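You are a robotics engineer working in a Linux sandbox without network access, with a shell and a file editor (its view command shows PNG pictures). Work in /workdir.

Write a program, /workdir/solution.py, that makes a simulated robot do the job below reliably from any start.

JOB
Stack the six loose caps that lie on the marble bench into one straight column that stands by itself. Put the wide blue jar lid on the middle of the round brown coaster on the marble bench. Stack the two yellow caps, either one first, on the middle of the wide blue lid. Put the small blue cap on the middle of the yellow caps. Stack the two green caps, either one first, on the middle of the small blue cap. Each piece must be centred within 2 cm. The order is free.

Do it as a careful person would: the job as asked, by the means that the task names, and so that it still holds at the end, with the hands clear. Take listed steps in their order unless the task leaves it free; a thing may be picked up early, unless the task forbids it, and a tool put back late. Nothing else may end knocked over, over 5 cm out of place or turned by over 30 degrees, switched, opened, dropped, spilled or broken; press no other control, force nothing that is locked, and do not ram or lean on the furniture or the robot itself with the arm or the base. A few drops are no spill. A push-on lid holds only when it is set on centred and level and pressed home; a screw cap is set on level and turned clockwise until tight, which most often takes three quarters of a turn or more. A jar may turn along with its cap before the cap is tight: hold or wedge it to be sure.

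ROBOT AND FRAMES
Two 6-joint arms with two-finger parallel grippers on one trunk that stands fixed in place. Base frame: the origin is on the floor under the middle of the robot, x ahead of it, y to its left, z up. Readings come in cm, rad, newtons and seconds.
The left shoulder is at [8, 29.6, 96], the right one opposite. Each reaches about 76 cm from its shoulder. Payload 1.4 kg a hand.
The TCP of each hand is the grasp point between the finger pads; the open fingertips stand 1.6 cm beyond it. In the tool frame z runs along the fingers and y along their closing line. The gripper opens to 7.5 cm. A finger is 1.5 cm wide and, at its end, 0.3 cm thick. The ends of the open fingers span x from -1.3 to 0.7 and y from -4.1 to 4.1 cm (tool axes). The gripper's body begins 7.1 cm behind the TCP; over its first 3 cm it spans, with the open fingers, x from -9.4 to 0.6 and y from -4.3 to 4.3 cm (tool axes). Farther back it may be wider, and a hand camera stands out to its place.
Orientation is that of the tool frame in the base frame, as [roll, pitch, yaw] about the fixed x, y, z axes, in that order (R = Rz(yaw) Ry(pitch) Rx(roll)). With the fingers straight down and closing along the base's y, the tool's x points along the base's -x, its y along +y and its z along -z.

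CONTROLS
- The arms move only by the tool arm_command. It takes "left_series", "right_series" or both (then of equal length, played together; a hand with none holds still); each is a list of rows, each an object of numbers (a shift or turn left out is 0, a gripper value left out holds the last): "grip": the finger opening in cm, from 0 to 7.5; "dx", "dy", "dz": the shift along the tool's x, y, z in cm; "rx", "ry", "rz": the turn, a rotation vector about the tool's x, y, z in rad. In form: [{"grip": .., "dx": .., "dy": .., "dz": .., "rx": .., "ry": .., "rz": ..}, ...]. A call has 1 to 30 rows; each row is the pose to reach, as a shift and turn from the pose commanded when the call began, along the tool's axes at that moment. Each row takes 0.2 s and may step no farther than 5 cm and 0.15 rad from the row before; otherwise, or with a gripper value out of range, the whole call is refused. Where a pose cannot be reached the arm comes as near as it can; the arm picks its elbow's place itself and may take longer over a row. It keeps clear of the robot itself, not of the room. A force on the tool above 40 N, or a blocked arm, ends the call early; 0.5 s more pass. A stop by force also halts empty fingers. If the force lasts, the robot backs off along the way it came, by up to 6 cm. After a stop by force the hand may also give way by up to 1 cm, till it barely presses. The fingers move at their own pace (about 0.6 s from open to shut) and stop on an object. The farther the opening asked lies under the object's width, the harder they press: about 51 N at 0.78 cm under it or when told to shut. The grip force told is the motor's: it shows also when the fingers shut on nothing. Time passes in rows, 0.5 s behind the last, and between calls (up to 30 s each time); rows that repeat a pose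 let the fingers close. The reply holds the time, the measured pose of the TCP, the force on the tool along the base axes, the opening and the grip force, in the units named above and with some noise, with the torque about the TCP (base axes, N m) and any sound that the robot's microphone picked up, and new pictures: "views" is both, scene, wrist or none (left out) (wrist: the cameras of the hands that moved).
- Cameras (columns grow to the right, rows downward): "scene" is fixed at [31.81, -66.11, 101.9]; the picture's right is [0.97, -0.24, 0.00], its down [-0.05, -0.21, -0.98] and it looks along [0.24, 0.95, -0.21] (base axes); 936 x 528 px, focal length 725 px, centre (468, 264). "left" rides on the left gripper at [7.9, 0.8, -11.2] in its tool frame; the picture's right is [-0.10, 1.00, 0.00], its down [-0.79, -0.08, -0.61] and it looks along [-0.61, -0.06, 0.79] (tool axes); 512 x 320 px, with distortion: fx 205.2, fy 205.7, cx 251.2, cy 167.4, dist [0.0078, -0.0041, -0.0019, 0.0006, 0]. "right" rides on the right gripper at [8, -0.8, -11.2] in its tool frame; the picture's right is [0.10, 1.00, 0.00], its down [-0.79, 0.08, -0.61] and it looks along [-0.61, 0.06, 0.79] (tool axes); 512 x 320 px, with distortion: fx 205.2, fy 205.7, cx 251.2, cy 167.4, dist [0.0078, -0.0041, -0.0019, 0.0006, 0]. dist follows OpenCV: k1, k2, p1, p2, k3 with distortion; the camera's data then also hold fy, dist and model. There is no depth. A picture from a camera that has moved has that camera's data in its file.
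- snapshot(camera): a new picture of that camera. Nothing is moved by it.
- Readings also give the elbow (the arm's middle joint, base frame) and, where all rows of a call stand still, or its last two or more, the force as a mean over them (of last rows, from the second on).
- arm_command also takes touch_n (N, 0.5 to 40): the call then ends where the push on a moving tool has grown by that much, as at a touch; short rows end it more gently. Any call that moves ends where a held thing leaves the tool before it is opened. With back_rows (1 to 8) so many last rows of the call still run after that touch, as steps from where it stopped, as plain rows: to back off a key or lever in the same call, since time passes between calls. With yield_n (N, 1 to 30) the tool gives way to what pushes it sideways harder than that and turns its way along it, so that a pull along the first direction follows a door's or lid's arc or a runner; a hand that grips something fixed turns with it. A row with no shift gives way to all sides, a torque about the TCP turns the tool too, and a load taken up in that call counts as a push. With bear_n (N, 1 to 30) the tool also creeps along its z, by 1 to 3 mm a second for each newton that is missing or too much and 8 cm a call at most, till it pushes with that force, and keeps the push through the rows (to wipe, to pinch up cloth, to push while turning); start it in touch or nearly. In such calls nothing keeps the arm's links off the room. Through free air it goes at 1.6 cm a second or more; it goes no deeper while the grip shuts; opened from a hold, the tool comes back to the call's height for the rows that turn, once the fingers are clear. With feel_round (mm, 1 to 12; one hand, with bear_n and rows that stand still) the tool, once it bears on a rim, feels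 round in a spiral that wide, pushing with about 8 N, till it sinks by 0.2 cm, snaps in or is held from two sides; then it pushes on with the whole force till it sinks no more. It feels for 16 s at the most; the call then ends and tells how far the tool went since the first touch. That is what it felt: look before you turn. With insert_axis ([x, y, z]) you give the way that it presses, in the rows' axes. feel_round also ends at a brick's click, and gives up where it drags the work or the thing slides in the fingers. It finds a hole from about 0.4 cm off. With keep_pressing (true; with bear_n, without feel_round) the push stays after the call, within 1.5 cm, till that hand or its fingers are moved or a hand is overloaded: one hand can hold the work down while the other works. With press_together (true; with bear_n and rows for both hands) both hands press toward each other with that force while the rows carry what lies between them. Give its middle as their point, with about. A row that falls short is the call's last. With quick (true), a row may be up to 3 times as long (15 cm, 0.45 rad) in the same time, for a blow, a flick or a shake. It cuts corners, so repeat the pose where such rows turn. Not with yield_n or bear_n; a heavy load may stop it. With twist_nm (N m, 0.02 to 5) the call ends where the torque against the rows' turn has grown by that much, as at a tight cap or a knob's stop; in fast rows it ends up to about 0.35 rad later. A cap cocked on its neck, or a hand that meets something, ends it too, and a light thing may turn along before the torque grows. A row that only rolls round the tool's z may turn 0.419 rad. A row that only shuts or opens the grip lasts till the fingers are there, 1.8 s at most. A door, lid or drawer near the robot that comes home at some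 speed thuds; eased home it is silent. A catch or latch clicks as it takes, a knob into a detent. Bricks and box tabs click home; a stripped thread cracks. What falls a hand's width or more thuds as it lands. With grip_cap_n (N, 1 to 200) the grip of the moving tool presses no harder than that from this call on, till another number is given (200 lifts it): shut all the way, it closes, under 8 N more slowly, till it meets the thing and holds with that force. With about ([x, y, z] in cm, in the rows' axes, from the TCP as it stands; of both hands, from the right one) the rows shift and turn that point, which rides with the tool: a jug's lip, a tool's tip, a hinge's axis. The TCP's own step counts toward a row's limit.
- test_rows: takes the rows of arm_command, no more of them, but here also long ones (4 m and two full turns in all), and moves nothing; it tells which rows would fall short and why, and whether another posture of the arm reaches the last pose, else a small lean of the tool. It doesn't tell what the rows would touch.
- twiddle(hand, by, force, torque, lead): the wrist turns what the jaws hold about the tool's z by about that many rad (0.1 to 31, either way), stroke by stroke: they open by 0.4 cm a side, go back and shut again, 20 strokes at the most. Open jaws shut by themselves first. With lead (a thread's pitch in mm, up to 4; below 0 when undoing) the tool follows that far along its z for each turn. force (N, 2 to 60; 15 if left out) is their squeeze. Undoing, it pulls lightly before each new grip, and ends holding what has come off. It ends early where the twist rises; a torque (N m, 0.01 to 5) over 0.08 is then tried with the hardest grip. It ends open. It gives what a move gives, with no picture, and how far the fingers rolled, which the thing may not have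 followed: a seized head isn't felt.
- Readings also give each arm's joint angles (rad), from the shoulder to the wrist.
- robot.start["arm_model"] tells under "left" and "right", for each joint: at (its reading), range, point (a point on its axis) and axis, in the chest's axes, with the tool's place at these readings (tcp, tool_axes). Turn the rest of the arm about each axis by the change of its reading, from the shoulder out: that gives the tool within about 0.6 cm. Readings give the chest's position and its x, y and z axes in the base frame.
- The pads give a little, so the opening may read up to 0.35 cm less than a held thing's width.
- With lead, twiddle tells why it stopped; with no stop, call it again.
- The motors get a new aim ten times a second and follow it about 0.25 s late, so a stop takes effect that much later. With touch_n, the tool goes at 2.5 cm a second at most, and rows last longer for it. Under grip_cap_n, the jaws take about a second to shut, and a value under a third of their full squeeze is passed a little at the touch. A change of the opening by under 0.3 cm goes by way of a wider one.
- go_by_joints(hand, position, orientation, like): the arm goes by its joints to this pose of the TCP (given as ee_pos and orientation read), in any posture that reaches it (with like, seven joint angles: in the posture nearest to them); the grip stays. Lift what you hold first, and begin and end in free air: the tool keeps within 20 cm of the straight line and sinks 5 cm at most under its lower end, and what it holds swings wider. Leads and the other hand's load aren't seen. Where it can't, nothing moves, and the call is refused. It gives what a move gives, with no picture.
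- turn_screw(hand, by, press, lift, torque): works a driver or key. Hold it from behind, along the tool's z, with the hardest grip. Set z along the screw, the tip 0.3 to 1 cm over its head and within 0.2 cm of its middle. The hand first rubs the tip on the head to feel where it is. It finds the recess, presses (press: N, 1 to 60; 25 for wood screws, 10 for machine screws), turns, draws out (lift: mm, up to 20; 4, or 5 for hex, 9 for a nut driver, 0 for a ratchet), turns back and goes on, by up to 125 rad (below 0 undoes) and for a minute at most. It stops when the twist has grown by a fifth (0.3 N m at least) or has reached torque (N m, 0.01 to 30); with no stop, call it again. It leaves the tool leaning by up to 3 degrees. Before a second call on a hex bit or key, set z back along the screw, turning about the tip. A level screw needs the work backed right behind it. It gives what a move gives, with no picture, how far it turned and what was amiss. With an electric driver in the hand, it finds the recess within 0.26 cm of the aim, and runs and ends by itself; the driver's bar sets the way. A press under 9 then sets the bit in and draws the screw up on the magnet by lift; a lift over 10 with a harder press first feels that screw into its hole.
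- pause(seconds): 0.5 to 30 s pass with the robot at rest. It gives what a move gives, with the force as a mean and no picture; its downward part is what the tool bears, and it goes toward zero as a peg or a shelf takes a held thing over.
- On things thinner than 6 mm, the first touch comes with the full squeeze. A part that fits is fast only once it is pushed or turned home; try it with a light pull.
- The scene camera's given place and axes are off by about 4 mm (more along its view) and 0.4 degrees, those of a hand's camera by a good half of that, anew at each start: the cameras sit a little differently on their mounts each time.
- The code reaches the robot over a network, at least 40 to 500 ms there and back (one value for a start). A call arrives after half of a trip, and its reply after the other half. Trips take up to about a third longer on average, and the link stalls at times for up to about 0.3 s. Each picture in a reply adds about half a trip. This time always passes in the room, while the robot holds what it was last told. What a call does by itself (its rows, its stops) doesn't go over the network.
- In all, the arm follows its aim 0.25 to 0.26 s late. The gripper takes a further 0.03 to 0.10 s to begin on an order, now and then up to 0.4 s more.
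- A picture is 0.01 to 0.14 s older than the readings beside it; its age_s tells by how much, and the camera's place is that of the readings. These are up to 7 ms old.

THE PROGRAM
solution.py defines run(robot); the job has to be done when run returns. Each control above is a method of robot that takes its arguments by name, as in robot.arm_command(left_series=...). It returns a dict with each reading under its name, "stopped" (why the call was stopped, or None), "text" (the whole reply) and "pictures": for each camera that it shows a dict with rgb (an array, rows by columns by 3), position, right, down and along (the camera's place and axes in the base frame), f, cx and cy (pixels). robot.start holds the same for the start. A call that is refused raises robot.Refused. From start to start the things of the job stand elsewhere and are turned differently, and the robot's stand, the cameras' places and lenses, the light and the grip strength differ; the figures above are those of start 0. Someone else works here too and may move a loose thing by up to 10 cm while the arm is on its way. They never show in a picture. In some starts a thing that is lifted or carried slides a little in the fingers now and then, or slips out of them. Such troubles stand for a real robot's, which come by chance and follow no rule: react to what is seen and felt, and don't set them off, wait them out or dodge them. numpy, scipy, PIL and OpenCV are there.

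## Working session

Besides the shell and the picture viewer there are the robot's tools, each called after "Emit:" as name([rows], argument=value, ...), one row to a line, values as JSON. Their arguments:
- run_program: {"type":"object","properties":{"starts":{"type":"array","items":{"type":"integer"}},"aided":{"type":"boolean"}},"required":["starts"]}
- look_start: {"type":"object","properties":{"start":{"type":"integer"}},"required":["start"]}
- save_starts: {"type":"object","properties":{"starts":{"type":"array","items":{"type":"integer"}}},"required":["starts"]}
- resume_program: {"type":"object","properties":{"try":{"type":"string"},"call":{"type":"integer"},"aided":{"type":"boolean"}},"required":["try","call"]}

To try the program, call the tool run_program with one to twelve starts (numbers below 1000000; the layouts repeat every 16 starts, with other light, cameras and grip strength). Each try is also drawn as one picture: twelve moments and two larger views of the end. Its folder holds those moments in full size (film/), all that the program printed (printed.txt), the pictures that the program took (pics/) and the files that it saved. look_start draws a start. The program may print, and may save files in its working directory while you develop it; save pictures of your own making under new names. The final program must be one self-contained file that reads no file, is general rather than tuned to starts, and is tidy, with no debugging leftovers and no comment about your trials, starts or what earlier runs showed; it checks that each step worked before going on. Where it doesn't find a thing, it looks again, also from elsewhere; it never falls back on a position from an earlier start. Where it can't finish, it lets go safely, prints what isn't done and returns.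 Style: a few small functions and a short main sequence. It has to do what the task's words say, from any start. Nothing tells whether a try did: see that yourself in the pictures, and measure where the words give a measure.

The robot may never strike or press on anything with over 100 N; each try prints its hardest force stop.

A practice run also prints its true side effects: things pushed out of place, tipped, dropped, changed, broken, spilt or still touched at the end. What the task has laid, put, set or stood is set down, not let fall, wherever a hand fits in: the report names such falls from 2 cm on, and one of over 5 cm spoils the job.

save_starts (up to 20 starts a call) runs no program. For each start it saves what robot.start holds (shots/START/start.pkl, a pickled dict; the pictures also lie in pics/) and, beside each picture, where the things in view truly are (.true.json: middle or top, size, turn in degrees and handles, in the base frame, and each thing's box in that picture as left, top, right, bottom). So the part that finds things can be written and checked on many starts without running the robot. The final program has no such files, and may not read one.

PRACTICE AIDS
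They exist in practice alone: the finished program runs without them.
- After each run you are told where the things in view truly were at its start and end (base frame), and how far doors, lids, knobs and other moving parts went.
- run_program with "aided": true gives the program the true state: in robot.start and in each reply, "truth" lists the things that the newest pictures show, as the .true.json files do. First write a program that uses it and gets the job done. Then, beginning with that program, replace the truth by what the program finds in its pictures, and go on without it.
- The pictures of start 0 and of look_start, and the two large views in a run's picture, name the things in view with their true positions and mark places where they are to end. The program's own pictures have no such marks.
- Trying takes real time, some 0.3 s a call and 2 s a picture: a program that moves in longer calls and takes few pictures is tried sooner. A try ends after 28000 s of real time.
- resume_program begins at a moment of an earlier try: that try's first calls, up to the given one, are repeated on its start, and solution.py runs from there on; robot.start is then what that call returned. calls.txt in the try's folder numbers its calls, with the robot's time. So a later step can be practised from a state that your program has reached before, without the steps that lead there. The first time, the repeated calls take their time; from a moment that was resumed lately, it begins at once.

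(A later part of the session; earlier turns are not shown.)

View /workdir/v/a.png

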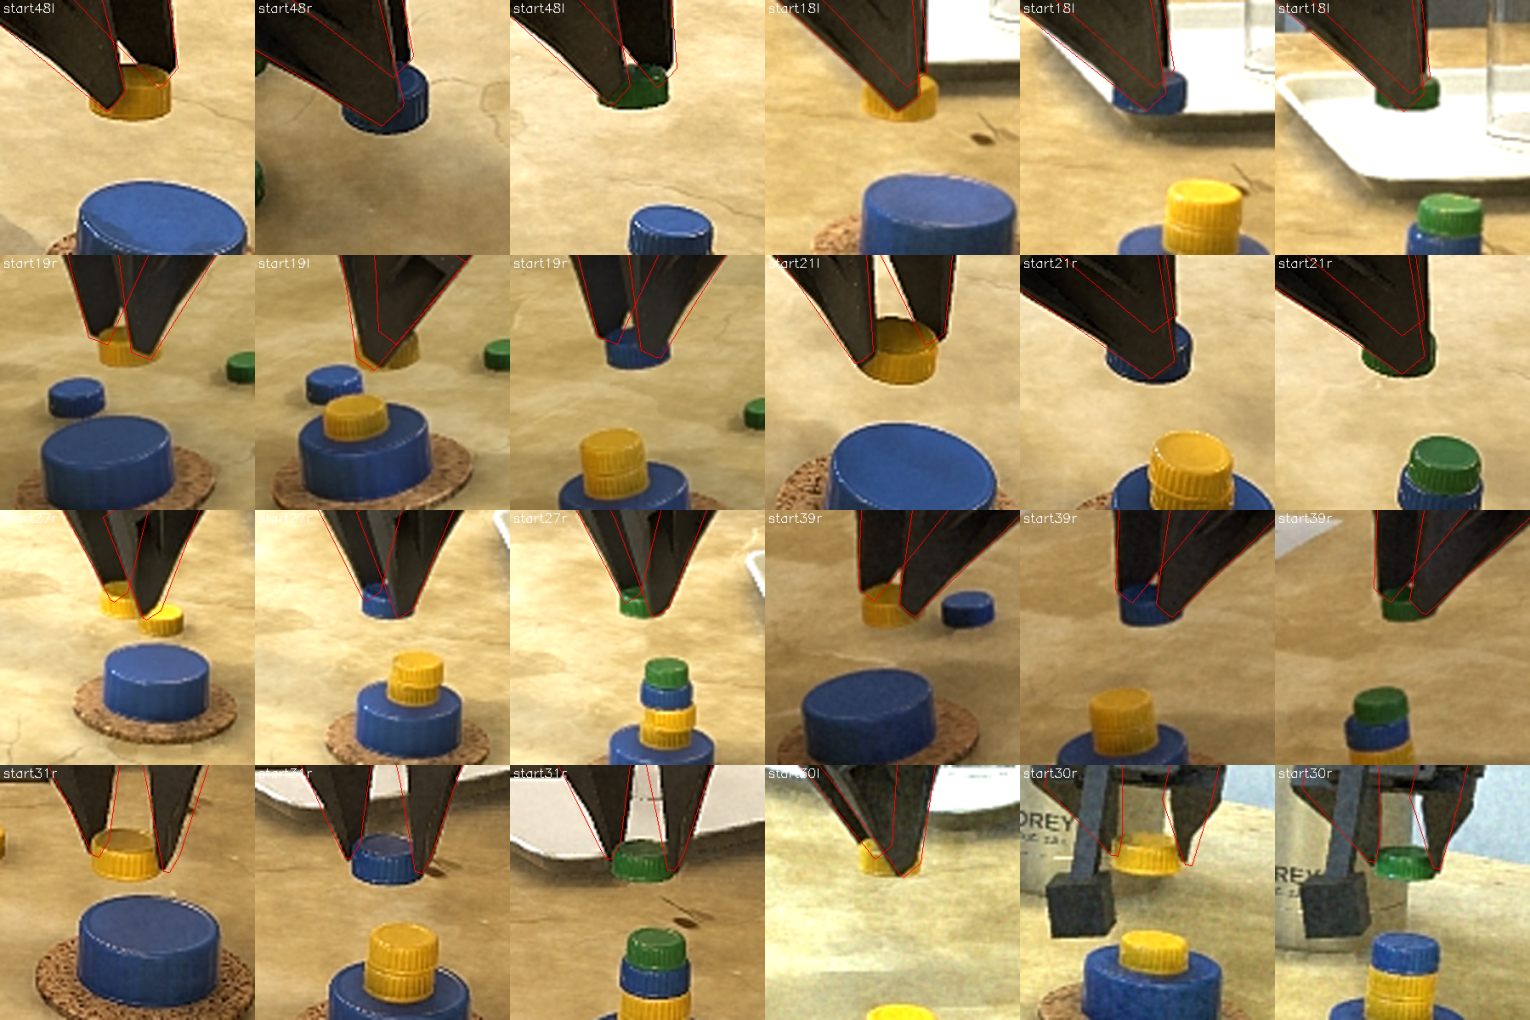

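```bash
cd /workdir && grep -n -m1 -B45 -A22 MISHAP runs/013_start19/trace.txt | cut -c1-150; for r in runs/013_*; do echo $r $(grep -c MISHAP $r/trace.txt) $(grep END $r/trace.txt) $(awk '/^PICK|^SET/{if(k)printf "%s%d ",k,n; k=substr($1,1,1);n=0} /mv#/{n++} END{printf "%s%d",k,n}' $r/trace.txt); done; cat t15.py
```

```text
70-SET #83 [60.59 -2.98 77.14] tilt 40 swing -0
71-  look#85 scene CLY^BGG    
72-  look#86 left CLY^B.G [58.24 -1.62 82.07] load [0.27 0.   1.29] pitch 40 w 3.04 est-true [-0.33 -0.14  0.01] tilt 0 
73-    mv#87 miss [1. 1. 0.] q3 0.99
74-  look#88 left CLY^B.G [58.96 -2.07 80.66] load [0.28 0.01 1.25] pitch 40 w 3.04 est-true [-0.44 -0.17  0.03] tilt 0 
75-    mv#89 miss [ 0. -2. -1.] q3 0.94
76-  look#90 left CLY^B.G [59.46 -2.35 79.5 ] load [0.28 0.01 1.25] pitch 40 w 3.04 est-true [-0.43 -0.05  0.07] tilt 0 
77-    mv#91 miss [ 0. -1.  0.] q3 0.87
78-  look#92 left CLY^B.G [60.03 -2.71 78.54] load [0.84 0.01 1.71] pitch 40 w 3.04 est-true [-0.47 -0.04 -0.71] tilt 0 
79-    mv#93 miss [1. 1. 3.] q3 0.84
80-    mv#94 miss [1. 0. 4.] q3 0.95
81-  look#95 left CLY^B.G [59.03 -2.17 80.98] load [0.28 0.01 1.27] pitch 40 w 3.04 est-true [-0.36 -0.07  0.03] tilt 1 
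82-    mv#96 miss [-1.  0. -1.] q3 0.92
83-  look#97 left CLY^B.G [59.64 -2.52 79.65] load [ 0.27 -0.    1.37] pitch 40 w 3.04 est-true [-0.38 -0.17 -0.07] tilt 0 
84-    mv#98 miss [ 1. -1.  1.] q3 0.88
85-  look#99 left CLY^B.G [59.92 -2.54 78.45] load [0.86 0.01 1.71] pitch 40 w 3.04 est-true [-0.5  -0.05 -0.72] tilt 0 
86-    mv#100 miss [2. 1. 3.] q3 0.86
87-    mv#101 miss [ 2. -2.  4.] q3 0.96
88-  look#102 left CLY^B.G [58.97 -1.95 80.92] load [0.29 0.01 1.23] pitch 40 w 3.04 est-true [-0.45 -0.13  0.08] tilt 1 
89-    mv#103 miss [-1.  3. -3.] q3 0.91
90-  look#104 left CLY^B.G [59.95 -2.68 79.86] load [0.31 0.01 1.18] pitch 40 w 3.04 est-true [-0.5  -0.24  0.06] tilt 1 
91-    mv#105 miss [2. 1. 2.] q3 0.87
92-  look#106 left CLY^B.G [60.02 -2.72 78.36] load [0.86 0.07 1.7 ] pitch 40 w 3.04 est-true [-0.48 -0.08 -0.71] tilt 0 
93-    mv#107 miss [2. 0. 3.] q3 0.84
94-    mv#108 miss [ 1. -3.  6.] q3 0.98
95-  look#109 left CLY^B.G [58.84 -2.08 80.81] load [0.3  0.01 1.21] pitch 40 w 3.04 est-true [-0.4  -0.05  0.08] tilt 1 
96-    mv#110 miss [-0.  2. -2.] q3 0.93
97-  look#111 left CLY^B.G [59.8  -2.62 79.77] load [0.31 0.01 1.2 ] pitch 40 w 3.04 est-true [-0.43 -0.2   0.06] tilt 1 
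98-    mv#112 miss [ 1. -1.  2.] q3 0.89
99-  look#113 left CLY^B.G [59.9  -2.69 78.38] load [0.9  0.03 1.63] pitch 40 w 3.04 est-true [-0.6  -0.04 -0.65] tilt 0 
100-    mv#114 miss [1. 0. 5.] q3 0.87
101-    mv#115 miss [ 1. -1.  5.] q3 0.97
102-  look#116 left CLY^B.G [59.05 -2.08 80.78] load [0.31 0.01 1.2 ] pitch 40 w 3.04 est-true [-0.41 -0.14  0.06] tilt 0 
103-    mv#117 miss [-3.  1. -4.] q3 0.94
104-  look#118 left CLY^B.G [59.95 -2.58 79.92] load [0.32 0.01 1.18] pitch 40 w 3.04 est-true [-0.39 -0.15  0.02] tilt 1 
105-    mv#119 miss [1. 1. 1.] q3 0.89
106-  look#120 left CLY^B.G [60.12 -2.75 78.39] load [0.89 0.05 1.68] pitch 40 w 3.04 est-true [-0.52 -0.12  0.74] tilt 0 
107-    mv#121 miss [ 3. -1.  7.] q3 0.88
108-    mv#122 miss [ 1. -2.  5.] q3 0.99
109-  look#123 left CLY^B.G [59.03 -2.   80.84] load [0.29 0.01 1.23] pitch 40 w 3.04 est-true [-0.39 -0.18  0.1 ] tilt 0 
110-    mv#124 miss [-1.  1. -0.] q3 0.94
111-  look#125 left CLY^B.G [59.78 -2.52 79.62] load [0.29 0.01 1.23] pitch 40 w 3.04 est-true [-0.33 -0.11 -0.01] tilt 1 
112-    mv#126 miss [2. 1. 2.] q3 0.90
113-  look#127 left CLY^B.G [60.06 -2.71 78.43] load [0.89 0.05 1.68] pitch 40 w 3.04 est-true [-0.48 -0.07 -0.73] tilt 0 
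114-    mv#128 miss [ 1. -2.  5.] q3 0.89
115:MISHAP 128 the left hand does not line up
116-RECOVER 128
117-  look#131 left CLY^B.G [58.53 -1.68 80.88] load [0.29 0.   1.23] pitch 40 w 3.04 est-true [-0.31 -0.16  0.05] tilt 1 
118-  look#132 scene CLY^BGG    
119-MAP 3 C[60.13 -3.18 72.26] L[60.34 -2.97 73.85] Y[60.66 -2.97 75.86] B[ 59.5  -15.15  72.63] G[44.59 -7.18 72.57] G[ 49.54 -15.2   72.58]
120-SET #132 [60.58 -2.97 77.16] tilt 40 swing 0
121-  look#134 scene CLY^BGG    
122-  look#135 left CLY^B.G [58.07 -1.48 81.61] load [0.29 0.   1.24] pitch 40 w 3.04 est-true [-0.36 -0.17  0.07] tilt 0 
123-    mv#136 miss [-1. -0. -2.] q3 1.02
124-  look#137 left CLY^B.G [59.12 -2.1  80.97] load [0.28 0.01 1.25] pitch 40 w 3.04 est-true [-0.27 -0.2   0.04] tilt 1 
125-    mv#138 miss [ 2. -1.  1.] q3 0.97
126-  look#139 left CLY^B.G [59.41 -2.37 79.44] load [0.85 0.02 1.68] pitch 40 w 3.04 est-true [-0.42 -0.07 -0.7 ] tilt 0 
127-    mv#140 miss [ 0. -0.  0.] q3 0.89
128-  look#141 left CLY^B.G [60.15 -2.83 79.22] load [0.87 0.01 1.6 ] pitch 40 w 3.04 est-true [-0.54 -0.11 -0.67] tilt 1 
129-    grip#142 5.4 -> 5.46
130-  look#145 scene CLYYBGG    
131-  look#146 left CLYYB.G [57.04 -0.89 83.5 ]   
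132-MAP 4 C[60.07 -3.16 72.25] L[60.29 -2.94 73.85] Y[60.62 -2.93 75.86] Y[60.55 -3.09 77.16] B[ 59.47 -15.12  72.63] G[44.56 -7.16 72.57] G[ 49.52 -1
133-PICK #146 t=128.5 small blue cap [ 59.47 -15.12  72.63] right tilt 34 swing 0
134-    grip#150 5.5 -> 5.46
135-  look#151 scene CLYYBGG    
136-  look#152 right CLYYB.. [ 57.21 -15.99  77.77]   
137-    mv#153 miss [-1.  2.  0.] q3 1.49
runs/013_start18 0 END 187.3 cpu 6 P3 S3 P3 S3 P3 S3 P3 S3 P3 S3 P3 S3
runs/013_start19 1 END 206.5 cpu 7 P3 S3 P3 S3 P3 S24 S3 P3 S3 P3 S3 P3 S3
runs/013_start21 0 END 248.2 cpu 6 P3 S3 P3 S7 P3 S11 P3 S3 P3 S3 P3 S3
runs/013_start26 0 END 204.2 cpu 5 P3 S3 P3 S7 P3 S3 P3 S3 P3 S3 P3 S3
runs/013_start27 0 END 182.8 cpu 5 P3 S3 P3 S3 P3 S3 P3 S3 P3 S3 P3 S3
runs/013_start29 0 END 296.8 cpu 6 P3 S3 P3 S3 P7 S3 P3 S11 P3 S3 P3 S7
runs/013_start31 0 END 258.7 cpu 6 P3 S3 P3 S3 P7 S15 P3 S3 P3 S3 P3 S3
runs/013_start39 0 END 198.9 cpu 6 P3 S3 P3 S3 P3 S7 P3 S3 P3 S3 P3 S3
runs/013_start44 0 END 277.7 cpu 7 P7 S3 P3 S3 P3 S23 P3 S3 P3 S3 P3 S7
runs/013_start48 13 END 1126.1 cpu 31 P3 S3 P3 S3 P3 S3 P3 S3 P3 S3 P3 S3 P3 S7 P3 S3 P3 S3 P0 P0 P0 P0 P0 P0 P0 P0 P0 P0 P0 P0
from replay import *
ALL=[];S=[];O=[];C=[]
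for run in sys.argv[1:]:
    s,log,looks=load(run);T=truths(s,log)
    def true(n,c,kind): return min((p for p,k in zip(T[n],KN) if k is kind),key=lambda p:np.linalg.norm(p-c))
    def hook(w,eye,L,r):
        w.take_in(eye,r);n=L['n'];col=w.column()
        if len(col)>1 and not eye.load:
            e=[x.centre-true(n,x.centre,x.kind) for x in col];C.append(e[1]-e[0]);S.extend(np.diff(e[1:],axis=0))
        if eye.load:
            c=apply(eye.pose(),eye.load.centre);t=eye.load.thing
            base=max([x for x in w.standing() if apart(x.centre,c)<3.5 and x.top<c[2]],key=lambda x:x.top,default=None)
            if base and c[2]-base.top-t.kind.height/2<1.4: ALL.append(turn([0,0,-eye.heading(c)])@(c-true(n,c,t.kind)-base.centre+true(n,base.centre,base.kind)))
    O+=[run[-2:]+':'+o for o in replay(run,False,136 if run.endswith('010_start7') else 9999,hook)[3] if not o.startswith(('6l','0s'))]
f=lambda A:f"rms {np.round(10*np.sqrt(np.mean(np.square(A),0)),1)} max {np.round(10*np.abs(A).max(0),1)}"
print('load',f(ALL),'| column',f(S),'| lid-coaster',f(C),O)
```

```bash
cd /workdir && wc -l main.py dev.py && sed -n 1,330p main.py
```

```text
  937 main.py
   62 dev.py
  999 total
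"""Stack the six caps into one column on the coaster.

Every piece is a cylinder whose silhouette is fitted in the pictures. One Kalman filter holds the
pieces' places together with the errors of the cameras and arms, so that each look from close by
corrects the hand against the piece it works on. Lengths are in cm, angles in rad.
"""
from collections import namedtuple
from functools import partial

import cv2
import numpy as np
from scipy.spatial.transform import Rotation

# bare: the height left free under the fingertips; leeway: how far off centre the next piece may stand on it
Kind = namedtuple("Kind", "name colour radius height bevel bare leeway")
COASTER = Kind("coaster", "cork", 5.0, 0.6, 0.05, 0.0, 1.55)
LID = Kind("wide blue lid", "blue", 3.18, 2.6, 0.14, 1.2, 1.0)
YELLOW = Kind("yellow cap", "yellow", 1.52, 1.3, 0.21, 0.33, 0.55)
BLUE = Kind("small blue cap", "blue", 1.53, 1.3, 0.24, 0.33, 0.7)
GREEN = Kind("green cap", "green", 1.32, 1.1, 0.26, 0.26, 0.55)
COLUMN = [COASTER, LID, YELLOW, YELLOW, BLUE, GREEN, GREEN]
BENCH = 72.0
UP = np.array([0.0, 0.0, 1.0])
DOWNWARD = np.diag([-1.0, 1.0, -1.0])  # tool axes with the fingers straight down

OPEN = 7.5
GRIP_FORCE = 20
HOVER = 3.6  # the height over a goal from which the hand closes in on it
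FINE = 0.9  # the length of a row on that way
AIR = 0.25  # left under a piece as it is let go, so that the hand never drags the column
# least bend of the elbow, and slant of a piece as it is set down; a nearly straight arm moves erratically
EASY = ((0.85, 0), (0.8, 0.05), (0.75, 0.1))
STRAINED = ((0.7, 0.15), (0.5, 0.2))
PAD = np.array([0.2, 0.0, 1.25])  # the point between the fingertips that a piece's axis passes through
TIP = np.array([0.6, 0.0, 1.57])  # the lowest corner of a leaning fingertip
FINGER_EDGE = np.array([[-1.59, 0.02, 0.3], [-0.46, 0.02, 1.57], [0.6, 0.03, 1.57], [0.6, 0.3, 1.57], [0.7, 0.61, -0.6]])
JOINT_PLAY = np.array([0.003, 0.0145, 0.011, 0.0055, 0.003, 0.003])  # how far friction holds each joint behind its aim


class Mishap(Exception):
    """A step did not work out; the main loop looks again and starts the piece anew."""


# Geometry

def unit(v):
    return v / np.linalg.norm(v, axis=-1, keepdims=True)


def ramp(x, low, high):
    return np.clip((x - low) / (high - low), 0, 1)


def turn(vector):
    return cv2.Rodrigues(np.array(vector, float))[0]


def frame(axes, position):
    pose = np.eye(4)
    pose[:3, :3], pose[:3, 3] = axes, position
    return pose


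def shifted(pose, by):
    return frame(pose[:3, :3], pose[:3, 3] + by)


def apply(pose, points):
    return points @ pose[:3, :3].T + pose[:3, 3]


def local(pose, points):
    return (points - pose[:3, 3]) @ pose[:3, :3]


def gap(start, end):
    """Shift and rotation vector, in base axes, that lead from one pose to another."""
    return np.r_[end[:3, 3] - start[:3, 3], Rotation.from_matrix(end[:3, :3] @ start[:3, :3].T).as_rotvec()]


def between(start, end, share):
    way = share * gap(start, end)
    return frame(turn(way[3:]) @ start[:3, :3], start[:3, 3] + way[:3])


def leaning(heading, tilt):
    """Tool axes with the fingers closing level and leaning from straight down towards the heading."""
    return turn([0, 0, heading]) @ turn([0, -tilt, 0]) @ DOWNWARD


def apart(a, b):
    return float(np.hypot(*(a - b)[:2]))


def block(near, far, steps):
    """Points that fill the space between two rectangles, each given as (x0, x1, y0, y1, z)."""
    return np.array([(x, y, z) for x0, x1, y0, y1, z in np.linspace(near, far, steps)
                     for x in np.linspace(x0, x1, 3) for y in np.linspace(y0, y1, 3)])


def fingers(width):
    y = width / 2
    finger = block((-0.5, 0.6, y, y + 0.3, 1.57), (-6.0, 0.9, y, y + 2.0, -6.0), 10)
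    return [finger, finger * [1, -1, 1]]


PALM = block((-9.4, 0.9, -4.5, 4.5, -6.0), (-9.4, 0.9, -4.5, 4.5, -10.0), 3)
WRIST = block((-7.5, -1.3, -3, 3, -10.0), (-8.0, -0.8, -3.5, 3.5, -26.0), 9)
CAMERA_BOOM = block((-1.5, 1.5, -1.2, 1.2, -12.0), (5.0, 8.0, -1.2, 1.2, -12.0), 3)
CAMERA_BODY = block((-1.2, 1.2, -1.2, 1.2, -0.2), (-1.2, 1.2, -1.2, 1.2, -2.6), 3)  # in the camera's axes


# Pictures

def camera_pose(picture):
    axes = np.transpose([picture[k] for k in ("right", "down", "along")])
    return frame(Rotation.from_matrix(axes).as_matrix(), picture["position"])


class View:
    """A picture with its camera, and for each colour a map of how well the pixels match it."""

    def __init__(self, picture):
        self.rgb = picture["rgb"].astype(np.float32)
        self.pose = camera_pose(picture)
        self.focal = np.array([picture["f"], picture.get("fy", picture["f"])])
        self.middle = np.array([picture["cx"], picture["cy"]]) - 0.5
        self.dist = np.array(picture.get("dist", np.zeros(5)), float)
        self.hands = self.cover([])
        log = np.log(cv2.GaussianBlur(self.rgb, (0, 0), 0.8) + 6)
        red, blue, light = log[..., 0] - log[..., 1], log[..., 2] - log[..., 1], log.max(2)
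        marble = (abs(red - 0.13) < 0.12) & (abs(blue + 0.42) < 0.2) & (light > 4.3)
        if marble.sum() < 100:
            raise Mishap("the bench is not in view")
        red, blue, light = (x - np.median(x[marble]) for x in (red, blue, light))
        self.match = {
            "yellow": ramp(-blue, 0.25, 0.55) * ramp(red, 0.36, 0.28) * ramp(red, -0.1, -0.03) * ramp(light, -1.3, -1.0),
            "green": ramp(-red - 0.3 * abs(blue), 0.1, 0.3) * ramp(blue, 0.5, 0.35),
            "blue": ramp(blue, 0.35, 0.55) * ramp(-red - light, -0.1, 0.1),
            "cork": ramp(red + 0.33 * blue, 0.02, 0.08) * ramp(red, 0.4, 0.3) * ramp(abs(blue + 0.1), 0.45, 0.35) * ramp(light, -1.2, -0.9),
            "dark": ramp(-light, 0.3, 0.9)}

    def project(self, points):
        points = local(self.pose, np.reshape(points, (-1, 3)))
        x, y = (points[:, :2] / np.maximum(points[:, 2:], 0.5)).T
        k1, k2, p1, p2, _ = self.dist
        r2 = np.minimum(x * x + y * y, 4)
        grow = 1 + k1 * r2 + k2 * r2 * r2
        bent = np.c_[x * grow + 2 * p1 * x * y + p2 * (r2 + 2 * x * x), y * grow + p1 * (r2 + 2 * y * y) + 2 * p2 * x * y]
        return bent * self.focal + self.middle

    def ray(self, pixel):
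        flat = cv2.undistortPoints(((pixel - self.middle) / self.focal).reshape(1, 1, 2), np.eye(3), self.dist)
        return unit(self.pose[:3, :3] @ np.r_[flat.ravel(), 1])

    def depth(self, point):
        return local(self.pose, point)[2]

    def cover(self, bodies, margin=0):
        """Mask of the pixels behind convex bodies, each given by its points."""
        mask = np.zeros(self.rgb.shape[:2], np.uint8)
        for points in bodies:
            if local(self.pose, points)[:, 2].min() > 1:
                cv2.fillConvexPoly(mask, cv2.convexHull(np.int32(16 * self.project(points))), 1, shift=4)
        return cv2.dilate(mask, cv2.getStructuringElement(cv2.MORPH_ELLIPSE, (2 * margin + 1,) * 2)).astype(np.float32)


def sample(image, pixels):
    pixels = np.atleast_3d(pixels.T).T.astype(np.float32) if pixels.ndim == 2 else pixels.astype(np.float32)
    return cv2.remap(image, pixels[..., 0], pixels[..., 1], cv2.INTER_LINEAR, borderMode=cv2.BORDER_REPLICATE)


def cylinder(kind, up=UP):
    """Points on the rims of a piece, as offsets from its centre."""
    side = unit(np.cross(up, [1, 0, 0]))
    angle = np.linspace(0, 2 * np.pi, 72, endpoint=False)[:, None]
    ring = np.cos(angle) * side + np.sin(angle) * np.cross(up, side)
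    r, h, b = kind.radius, kind.height / 2, kind.bevel
    return np.vstack([ring * x + up * z for x, z in ((r, -h), (r, h - b), (r - 0.3 * b, h - 0.3 * b), (r - b, h))])


def silhouette(body, view, centre):
    """Evenly spaced points on a convex body's outline in the picture, and its outward normals there."""
    pixels = view.project(centre + body)
    hull = cv2.convexHull(pixels.astype(np.float32), returnPoints=False)[:, 0]
    hull = np.r_[hull, hull[0]]
    along = np.r_[0, np.cumsum(np.linalg.norm(np.diff(pixels[hull], axis=0), axis=1))]
    points = centre + np.column_stack([np.interp(np.arange(64) * along[-1] / 64, along, c) for c in body[hull].T])
    pixels = view.project(points)
    tangent = unit(np.roll(pixels, -1, 0) - np.roll(pixels, 1, 0) + 1e-9)
    return points, np.c_[tangent[:, 1], -tangent[:, 0]]


def fingertips(width, view, offset):
    """Points on the outlines of both fingertips, in tool axes, and the outward normals in the picture."""
    points, normals = [], []
    for side in (1, -1):
        corners = (FINGER_EDGE + [0, width / 2, 0]) * [1, side, 1] + offset
        for a, b, count in zip(corners, corners[1:], (6, 8, 5, 12)):
            dx, dy = unit(view.project(b) - view.project(a))[0]
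            points += [a + share * (b - a) for share in np.linspace(0.15, 0.85, count)]
            normals += [(side * dy, -side * dx)] * count
    return np.array(points), np.array(normals)


def edges(view, colour, pixels, normals, reach):
    """Along each normal: how many pixels out the colour ends, and how clearly."""
    steps = np.arange(-reach - 3, reach + 3.01, 0.5)
    match = sample(view.match[colour], pixels[:, None] + steps[:, None] * normals[:, None])
    total = np.c_[np.zeros(len(match)), np.cumsum(match, 1)]
    drop = (total[:, 6:-7] - total[:, :-13] - total[:, 13:] + total[:, 7:-6]) / 6
    best = np.argmax(drop * (1 - 0.3 * (steps[6:-6] / reach) ** 2), 1)
    shift, across = steps[6:-6][best], np.arange(-2.5, 2.51, 0.5)
    for _ in range(2):
        rgb = sample(view.rgb, pixels[:, None] + (shift[:, None] + across)[..., None] * normals[:, None])
        outer = rgb[:, -2:].mean(1, keepdims=True)
        contrast = rgb[:, :2].mean(1, keepdims=True) - outer
        inside = ((rgb - outer) * contrast).sum(2) / ((contrast ** 2).sum(2) + 1)
        shift = shift + np.clip(0.5 * np.clip(inside, 0, 1).sum(1) - 2.75, -1, 1)
    return shift, drop[np.arange(len(best)), best]


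Fit = namedtuple("Fit", "centre information visible agreeing")


def fit(view, colour, outline, guess, spread, hidden):
    """Shift a model until its outline lies on the picture's edges."""
    centre, prior = np.array(guess, float), np.diag(np.ones(3) / np.square(spread))
    for reach in (6, 4, 3):
        points, normals = outline(view, centre)
        pixels = view.project(points)
        shift, clarity = edges(view, colour, pixels, normals, reach)
        visible = (sample(hidden, pixels)[0] < 0.5) & (pixels > 4).all(1) & (pixels < np.array(hidden.shape[::-1]) - 5).all(1)
        slope = np.column_stack([((view.project(points + 0.01 * axis) - pixels) * normals).sum(1) / 0.01 for axis in np.eye(3)])
        step = np.zeros(3)
        for scale in np.geomspace(reach, 1.0, 6):
            weight = visible * ramp(clarity, 0.15, 0.5) / (1 + ((shift - slope @ step) / scale) ** 2) ** 2
            information = slope.T * weight @ slope
            step = np.linalg.solve(information + prior, slope.T * weight @ shift + prior @ (guess - centre))
        centre = centre + step
    return Fit(centre, information, visible.mean(), (weight > 0.15).sum() / max(visible.sum(), 1))


def snap(view, colour, body, centre, hidden, reach):
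    """Move a body across the line of sight, by up to reach pixels, to where it best covers its colour."""
    pixels = view.project(centre + body)
    low = np.floor(pixels.min(0)).astype(int) - 5
    size = np.ceil(pixels.max(0)).astype(int) + 6 - low
    inside = cv2.fillConvexPoly(np.zeros(size[::-1], np.float32), cv2.convexHull(np.int32(16 * (pixels - low))), 1, shift=4)
    pattern = 2 * inside - cv2.dilate(inside, np.ones((9, 9)))
    score = (view.match[colour] - 0.4) * (1 - hidden)
    window = cv2.warpAffine(score, np.c_[np.eye(2), reach - low].astype(float), tuple((size + 2 * reach).tolist()))
    best = np.array(cv2.minMaxLoc(cv2.matchTemplate(window, pattern, cv2.TM_CCORR))[3]) - reach
    return centre + view.pose[:3, :2] @ (best / view.focal * view.depth(centre))


def find(view, kind, guess, spread, hidden, reach, up=UP):
    body = cylinder(kind, up)
    return fit(view, kind.colour, partial(silhouette, body), snap(view, kind.colour, body, guess, hidden, reach), spread, hidden)


# Cameras and arms

class Eye:
    """A camera whose true pose is off its readings by a turn, a shift, and a shift that changes with its slant."""

    def __init__(self, name, state, slot):
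        self.name, self.state, self.slot = name, state, slot
        self.mount = self.given_mount = self.reading = np.eye(4)
        self.looked_from = self.load = None

    def pose(self, errors=None):
        spin, shift, lever = (self.state[self.slot] if errors is None else errors).reshape(3, 3)
        axes = self.reading[:3, :3]
        return frame(axes @ turn(spin), self.reading[:3, 3] + shift + (axes - DOWNWARD) @ lever)

    def view(self, reply):
        view = View(reply["pictures"][self.name])
        self.reading = view.pose @ np.linalg.inv(self.given_mount)
        view.pose = self.pose() @ self.mount
        return view


Load = namedtuple("Load", "thing centre up")  # a held piece, in tool axes


class Arm(Eye):
    """One arm: its kinematics, and straight moves that make up for the friction in its joints."""

    def __init__(self, name, state, slot, robot):
        super().__init__(name, state, slot)
        self.robot, model = robot, robot.start["arm_model"][name]
        chest = frame(np.transpose(robot.start["chest axes"]), robot.start["chest position"])
        self.used = np.flatnonzero(np.linalg.norm(model["axis"], axis=1) > 0.5)
        self.axes = unit(np.array(model["axis"])[self.used] @ chest[:3, :3].T)
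        self.pivots = apply(chest, np.array(model["point"])[self.used])
        self.zero, self.limits = np.array(model["at"])[self.used], np.array(model["range"])[self.used]
        self.tool = frame(Rotation.from_matrix(chest[:3, :3] @ np.transpose(model["tool_axes"])).as_matrix(), apply(chest, np.array(model["tcp"])))
        self.read(robot.start)
        self.aim, self.parked = self.joints, False
        self.mount = self.given_mount = np.linalg.inv(self.reading) @ camera_pose(robot.start["pictures"][name])

    def read(self, reply):
        self.joints = np.array(reply[f"{self.name}_joint angles"])[self.used]
        self.width = reply[f"{self.name}_grip_width"]
        self.reading = self.forward(self.joints)[0]

    def bulk(self):
        """The convex parts of the hand other than the fingers, as points in tool axes."""
        return [PALM, WRIST, CAMERA_BOOM, apply(self.mount, CAMERA_BODY)]

    def shape(self):
        """All convex parts of the hand as it is now, its load included."""
        load = [self.load.centre + cylinder(self.load.thing.kind, self.load.up)] if self.load else []
        return self.bulk() + fingers(self.width) + load

    def heading(self, point):
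        return np.arctan2(*(point - self.pivots[0])[1::-1])

    def forward(self, joints):
        """The tool's pose as it would be read at these joint angles, and its Jacobian."""
        pose, lines = np.eye(4), []
        for axis, pivot, angle in zip(self.axes, self.pivots, joints - self.zero):
            lines.append((pose[:3, :3] @ axis, apply(pose, pivot)))
            rotation = turn(axis * angle)
            pose = pose @ frame(rotation, pivot - rotation @ pivot)
        pose = pose @ self.tool
        axes, pivots = np.transpose(lines, (1, 0, 2))
        return pose, np.vstack([np.cross(axes, pose[:3, 3] - pivots).T, axes.T])
```

```bash
cd /workdir && sed -n 330,660p main.py
```

```text
    def inverse(self, reading, joints, least_elbow=0.28):
        """Joint angles near the given ones for this reading, with the elbow still bent, and whether they get there."""
        low, high = self.limits[:, 0] + 0.03, self.limits[:, 1] - 0.03
        low[2] = least_elbow
        for _ in range(15):
            now, jacobian = self.forward(joints)
            error = gap(now, reading)
            if np.abs(error * [1, 1, 1, 30, 30, 30]).max() < 0.003:
                return joints, True
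            step = np.linalg.lstsq(jacobian, error, rcond=None)[0]
            joints = np.clip(joints + step / max(1, np.abs(step).max() / 0.5), low, high)
        return joints, False

    def reading_for(self, pose):
        spin, shift, lever = self.state[self.slot].reshape(3, 3)
        axes = pose[:3, :3] @ turn(-spin)
        return frame(axes, pose[:3, 3] - shift - (axes - DOWNWARD) @ lever)

    def reaches(self, pose, least_elbow):
        return all(self.inverse(p, self.zero, least_elbow)[1] for p in (pose, self.reading_for(pose)))

    def call(self, control, **arguments):
        try:
            reply = getattr(self.robot, control)(**arguments)
        except self.robot.Refused as refusal:
            reply = {"stopped": refusal}
        else:
            self.read(reply)
        if reply["stopped"]:
            self.aim = self.joints
            raise Mishap(f"the {self.name} arm stopped: {reply['stopped']}")
        if self.load and not self.holds():
            raise Mishap(f"the {self.load.thing.kind.name} has slipped out of the fingers")

    def move(self, pose, stride=2.0):
        """Go straight to a true pose. Each joint is aimed beyond its path by its play, in the way it turns."""
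        start, end, aimed = self.reading, self.reading_for(pose), self.forward(self.aim)[0]
        length, angle = np.linalg.norm(gap(start, end).reshape(2, 3), axis=1)
        count = int(min(max(length / stride, angle / 0.07) + 1, 30))
        joints, lead, rows = self.joints, self.aim - self.joints, []
        for share in np.arange(1, count + 1) / count:
            step = self.inverse(between(start, end, share), joints)[0] - joints
            joints, lead = joints + step, np.clip(lead + 10 * step, -JOINT_PLAY, JOINT_PLAY)
            row = gap(aimed, self.forward(joints + lead)[0]).reshape(2, 3) @ aimed[:3, :3]
            rows.append(dict(zip(("dx", "dy", "dz", "rx", "ry", "rz"), row.ravel().tolist())))
        self.aim, self.parked = joints + lead, False
        self.call("arm_command", **{f"{self.name}_series": rows})

    def miss(self, pose):
        return gap(self.pose(), pose)[:3]

    def grip(self, width):
        self.call("arm_command", **{f"{self.name}_series": [{"grip": float(width)}] * 2}, grip_cap_n=GRIP_FORCE)

    def holds(self):
        return self.load is not None and self.width > 1.2 * self.load.thing.kind.radius

    def fix_aim(self):
        """Command the present pose outright, in free air, so that the aim is known again."""
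        like = np.zeros(7)
        like[self.used] = self.aim = self.joints
        orientation = Rotation.from_matrix(self.reading[:3, :3]).as_euler("xyz")
        self.call("go_by_joints", hand=self.name, position=self.reading[:3, 3].tolist(), orientation=orientation.tolist(), like=like.tolist())


# What is where

class Thing:
    def __init__(self, kind, state, slot):
        self.kind, self.state, self.slot = kind, state, slot
        self.mapped = False  # it has a place on the map
        self.present = False  # and was there when that place was last in sight
        self.seen = None  # in the last picture: found, not found, or (None) hidden

    @property
    def centre(self):
        return self.state[self.slot].copy()

    @property
    def top(self):
        return self.centre[2] + self.kind.height / 2

    def body(self):
        return self.centre + cylinder(self.kind)

    def lies_on(self, other, within):
        return abs(self.top - self.kind.height - other.top) < 0.55 and apart(self.centre, other.centre) < within


class World:
    """The map of the things and the errors of the three cameras, kept in one Kalman filter."""

    def __init__(self, robot):
        self.robot, self.state = robot, np.zeros(27 + 3 * len(COLUMN))
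        self.scene = Eye("scene", self.state, np.arange(9))
        self.arms = [Arm(name, self.state, np.arange(9) + start, robot) for name, start in (("left", 9), ("right", 18))]
        self.things = [Thing(kind, self.state, np.arange(3) + 27 + 3 * i) for i, kind in enumerate(COLUMN)]
        self.cov = np.diag(np.repeat([0.007, 0.5, 0] + [0.05, 0.6, 1.5] * 2 + [1] * len(COLUMN), 3) ** 2)
        self.ground = []  # places where things lay at first, and so on the bench

    def standing(self):
        return [thing for thing in self.things if thing.present]

    def unheld(self):
        return [thing for thing in self.things if not any(arm.load and arm.load.thing is thing for arm in self.arms)]

    def missing(self):
        return [thing for thing in self.unheld() if not thing.present]

    def column(self):
        """The coaster and the pieces that stand centred on it in the right order."""
        column = [thing for thing in self.things[:1] if thing.present]
        for level, kind in enumerate(COLUMN[1:], 1):
            for piece in self.standing():
                if len(column) == level and piece.kind is kind:
                    bears = any(other.lies_on(piece, kind.radius) for other in self.standing())
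                    if piece.lies_on(column[-1], column[-1].kind.leeway + 0.3 * bears):
                        column.append(piece)
        return column

    def put(self, thing, centre, across, vertical):
        self.state[thing.slot] = centre
        thing.mapped = thing.present = True
        self.cov[thing.slot, :] = self.cov[:, thing.slot] = 0
        self.cov[thing.slot, thing.slot] = np.square([across, across, vertical])

    def loosen(self, slots, doubt):
        self.cov[slots, slots] += np.square(doubt)

    def expect(self, eye, thing):
        """The thing's centre in the camera's axes, and how that changes with the state."""
        def measure(values):
            return local(eye.pose(values[:9]) @ eye.mount, values[9:])
        slots = np.r_[eye.slot, thing.slot]
        values, slope = self.state[slots], np.zeros((3, len(self.state)))
        expected = measure(values)
        slope[:, slots] = np.transpose([(measure(values + 1e-4 * e) - expected) / 1e-4 for e in np.eye(12)])
        return expected, slope

    def update(self, eye, view, thing, found, nudged=False):
        """Take a fit into the filter, the less the more it surprises, unless it contradicts it."""
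        measured, axes = local(view.pose, found.centre), view.pose[:3, :3]
        noise = np.linalg.inv(axes.T @ found.information @ axes + 1e-3 * np.eye(3)) + (0.02 + 0.002 * measured[2]) ** 2 * np.eye(3)
        noise += np.outer(measured, measured) * (0.0006 * measured[2] * (1 + 1.5 / thing.kind.radius)) ** 2
        expected, slope = self.expect(eye, thing)
        cov, loose = self.cov.copy(), np.r_[thing.slot[:2], eye.slot[3:6]]
        cov[loose, loose] += nudged * np.square([0.5, 0.5, 0.1, 0.1, 0.1])
        total, surprise = slope @ cov @ slope.T + noise, measured - expected
        size = surprise @ np.linalg.solve(total, surprise)
        if size > (8 if nudged else 20):
            return False
        total *= max(1, size / 6)
        gain = cov @ slope.T @ np.linalg.inv(total)
        self.state += gain @ surprise
        self.cov = cov - gain @ total @ gain.T
        view.pose = eye.pose() @ eye.mount
        return True

    def hidden(self, view, thing, centre):
        """Mask of what the hands and the other things cover or could be mistaken for."""
        distance = np.linalg.norm(local(view.pose, centre))
        others = [t.body() for t in self.standing() if t is not thing and t.seen is not False
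                  and (t.kind.colour == thing.kind.colour or np.linalg.norm(local(view.pose, t.centre)) < distance)]
        return np.maximum(view.cover(others, 2), view.hands)

    def track(self, eye, view, thing):
        """Look for a thing where the map has it: True if there, False if not, None if it can't be seen from here."""
        expected, slope = self.expect(eye, thing)
        if expected[2] < thing.kind.radius + 3 or (abs(expected[:2] / expected[2]) * view.focal > view.middle).any():
            return None
        doubt = np.sqrt(np.diag(slope @ self.cov @ slope.T)[:2].max()) * view.focal[0] / expected[2]
        hidden, reach = self.hidden(view, thing, thing.centre), int(np.clip(3 * doubt, 5, 40))
        found = find(view, thing.kind, thing.centre, 1 + expected[2] / 40, hidden, reach)
        if found.visible < 0.3:
            return None
        if any(found.agreeing > least and self.update(eye, view, thing, found, nudged) for least, nudged in ((0.5, False), (0.8, True))):
            thing.present = True
            return True
        area, around = view.cover([thing.body()]) > hidden, view.cover([thing.body()], reach) > 0
        filled = view.match[thing.kind.colour][area].mean() if area.sum() > 40 else 0.3
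        if filled < 0.1 and view.hands[around].mean() < 0.05:
            thing.present = False
        return None if filled > 0.7 else False

    def resting_places(self, view, thing, pixel):
        """Where a thing seen at this pixel could lie, on the bench or on another thing; each with the doubt in its height."""
        kind, origin, ray = thing.kind, view.pose[:3, 3], view.ray(pixel)
        others = [t for t in self.standing() if t is not thing and kind is not COASTER]
        for base in [None] + others if ray[2] < -0.15 else []:
            centre = origin + ray * ((base.top if base else BENCH) + kind.height / 2 - origin[2]) / ray[2]
            borne = apart(centre, base.centre) < base.kind.radius if base else 25 < centre[0] < 90 and abs(centre[1]) < 50
            gaps = [apart(centre, t.centre) - t.kind.radius for t in others if abs(t.centre[2] - centre[2]) < (t.kind.height + kind.height) / 2 - 0.3]
            if borne and min(gaps, default=0) > -0.4:
                yield centre, 0.4 if min(gaps, default=np.inf) < kind.radius - 0.3 else 0.03

    def search(self, eye, view, thing):
        """Look for a thing all over the bench, among the patches of its colour that nothing else accounts for."""
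        kind, hits = thing.kind, []
        taken = [t.body() for t in self.standing() if t.kind.colour == kind.colour and t is not thing]
        taken += [apply(arm.pose(), arm.shape()[-1]) for arm in self.arms if arm.load]
        patches = (cv2.GaussianBlur(view.match[kind.colour], (0, 0), 1) > 0.5) & (view.cover(taken, 3) == 0)
        _, _, stats, middles = cv2.connectedComponentsWithStats(patches.astype(np.uint8))
        for area, pixel in zip(stats[1:, 4], middles[1:]):
            for guess, _ in self.resting_places(view, thing, pixel) if area > 20 else []:
                whole = view.cover([guess + cylinder(kind)]).sum()
                if 0.25 * whole < area < 2.3 * whole:
                    found = find(view, kind, guess, 3, self.hidden(view, thing, guess), int(0.5 * np.sqrt(whole)))
                    for centre, vertical in self.resting_places(view, thing, view.project(found.centre)[0]):
                        misfit = abs(view.depth(found.centre) / view.depth(centre) - 1)
                        least = 0.7 if thing.present and apart(centre, thing.centre) > 3 else 0.36
                        if found.agreeing > 0.6 and found.agreeing * found.visible > least and misfit < 0.1:
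                            hits.append((found.agreeing * np.sqrt(found.visible) - 4 * misfit, centre, vertical, found))
        if hits:
            _, centre, vertical, found = max(hits, key=lambda hit: hit[0])
            self.put(thing, centre, 4, vertical)
            self.update(eye, view, thing, found)
        return bool(hits)

    def follow_load(self, arm, view):
        """Measure how the held piece sits between the fingers now."""
        thing, centre, up = arm.load
        pose = arm.pose()
        hidden = view.cover([t.body() for t in self.standing() if t.kind.colour == thing.kind.colour], 1)
        found = find(view, thing.kind, apply(pose, centre), 0.3, hidden, 12, pose[:3, :3] @ up)
        if found.agreeing > 0.5:
            arm.load = Load(thing, local(pose, found.centre), up)

    def take_in(self, eye, reply):
        view = eye.view(reply)
        if eye.looked_from is not None and eye is not self.scene:
            way = gap(eye.looked_from, eye.reading)
            far = np.linalg.norm(way[:3]) + 25 * np.linalg.norm(way[3:])
            self.loosen(eye.slot, np.repeat([0.001 + 0.00015 * far, 0.04 + 0.004 * far, 0], 3))
        eye.looked_from = eye.reading
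        view.hands = np.maximum(*(view.cover([apply(arm.pose(), part) for part in arm.shape()], 2 if arm is eye else 8) for arm in self.arms))
        if eye.load:
            self.follow_load(eye, view)
        things = sorted(self.unheld(), key=lambda t: (t.kind is not LID, -t.kind.radius))
        for thing in things:
            thing.seen = None
            self.loosen(thing.slot[:2], 0.02)
        for thing in things:
            thing.seen = thing.mapped and self.track(eye, view, thing)
        for thing in sorted(things, key=lambda t: (-t.kind.radius, t.present)):
            if thing.seen is False or not thing.present:
                thing.seen = self.search(eye, view, thing)

    def look(self, *eyes):
        """Take a picture with each of these cameras; gives the things that one of them found."""
        seen = set()
        for eye in eyes:
            self.take_in(eye, self.robot.snapshot(camera=eye.name))
            seen |= {thing for thing in self.standing() if thing.seen}
        return seen


# Planning

def opening(kind):
    return min(OPEN, 2 * kind.radius + 2.4)


def above(pose, height):
    """The pose this much higher on the slanting line of approach, along which all joints keep turning one way."""
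    return shifted(pose, height * (UP - 0.6 * unit(pose[:3, 2] * [1, 1, 0])))


def grasp_pose(kind, centre, axes):
    """The tool's pose that takes a piece at this place by its sides, with the fingertips clear of what it lies on."""
    return frame(axes, centre - np.r_[(axes @ PAD)[:2], (axes @ TIP)[2] + kind.height / 2 - kind.bare])


def release_pose(load, place, axes):
    """The tool's pose that brings the held piece to this place without pressing, and the fingertips clear of what is under it."""
    kind = load.thing.kind
    bare = (axes @ (TIP - load.centre))[2] + kind.height / 2
    lift = max(AIR + 0.6 * kind.radius * np.hypot(*(axes @ load.up)[:2]), AIR + 0.25 - bare)
    return frame(axes, place + lift * UP - axes @ load.centre)


def clearance(poses, parts, things):
    """Least distance from the hand's parts to the bench or the things, each taken as solid down to the bench."""
    points = np.vstack([apply(pose, part) for pose in poses for part in parts])
    gaps = [np.maximum(points[:, 2] - t.top, np.hypot(*(points - t.centre)[:, :2].T) - t.kind.radius).min() for t in things]
    return min(gaps + [points[:, 2].min() - BENCH])


def stance(world, arm, thing, pose_with, place, tilt, least_elbow):
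    """Tool axes with this tilt in which the arm can hold the thing at this place without touching another, or None."""
    others = [t for t in world.standing() if t is not thing]
    for swing in np.radians([0, 12, -12, 25, -25, 40, -40, 55, -55, 75, -75]):
        pose = pose_with(place, leaning(arm.heading(place) + swing, tilt))
        path = [above(pose, height) for height in (0, 1, 2, HOVER)]
        if clearance(path, arm.bulk(), others) > 0.8 and clearance(path, fingers(opening(thing.kind)), others) > 0.15:
            if arm.reaches(pose, least_elbow):
                return pose[:3, :3]
            if swing == 0:
                break
    return None


def setting_stance(world, arm, load, place, slant, least_elbow):
    level = np.arctan2(-load.up[0], -load.up[2])
    return stance(world, arm, load.thing, partial(release_pose, load), place, level + slant, least_elbow)


def nearest_arm(world, point):
    return min(world.arms, key=lambda arm: apart(arm.pivots[0], point))


def plan_move(world, thing, source, target):
    """The arm and tool axes, with the least tilt, to take a piece from one place so that it can be set down at another."""
    for least_elbow, slant in EASY + STRAINED:
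        arms = world.arms if (least_elbow, slant) in EASY else [nearest_arm(world, target)]
        for tilt in np.radians(np.arange(22, 60, 3)):
            for arm in sorted(arms, key=lambda arm: (arm.parked, apart(arm.pivots[0], target))):
                load = Load(thing, local(grasp_pose(thing.kind, source, leaning(0, tilt)), source), leaning(0, tilt)[2])
                if setting_stance(world, arm, load, target, slant, least_elbow) is not None:
                    bend = least_elbow if arm is nearest_arm(world, source) else max(least_elbow, 0.75)
                    axes = stance(world, arm, thing, partial(grasp_pose, thing.kind), source, tilt, bend)
                    if axes is not None:
                        return arm, axes
    return None


def free_spots(world, thing):
    """Places on the bench with room around them, nearest to the thing first."""
    ground = cv2.convexHull(np.float32(world.ground)[:, :2].copy())
    (x0, y0), (x1, y1) = ground.min((0, 1)), ground.max((0, 1))
    spots = [np.array([x, y, BENCH + thing.kind.height / 2]) for x in np.arange(x0, x1, 4) for y in np.arange(y0, y1, 4)
```

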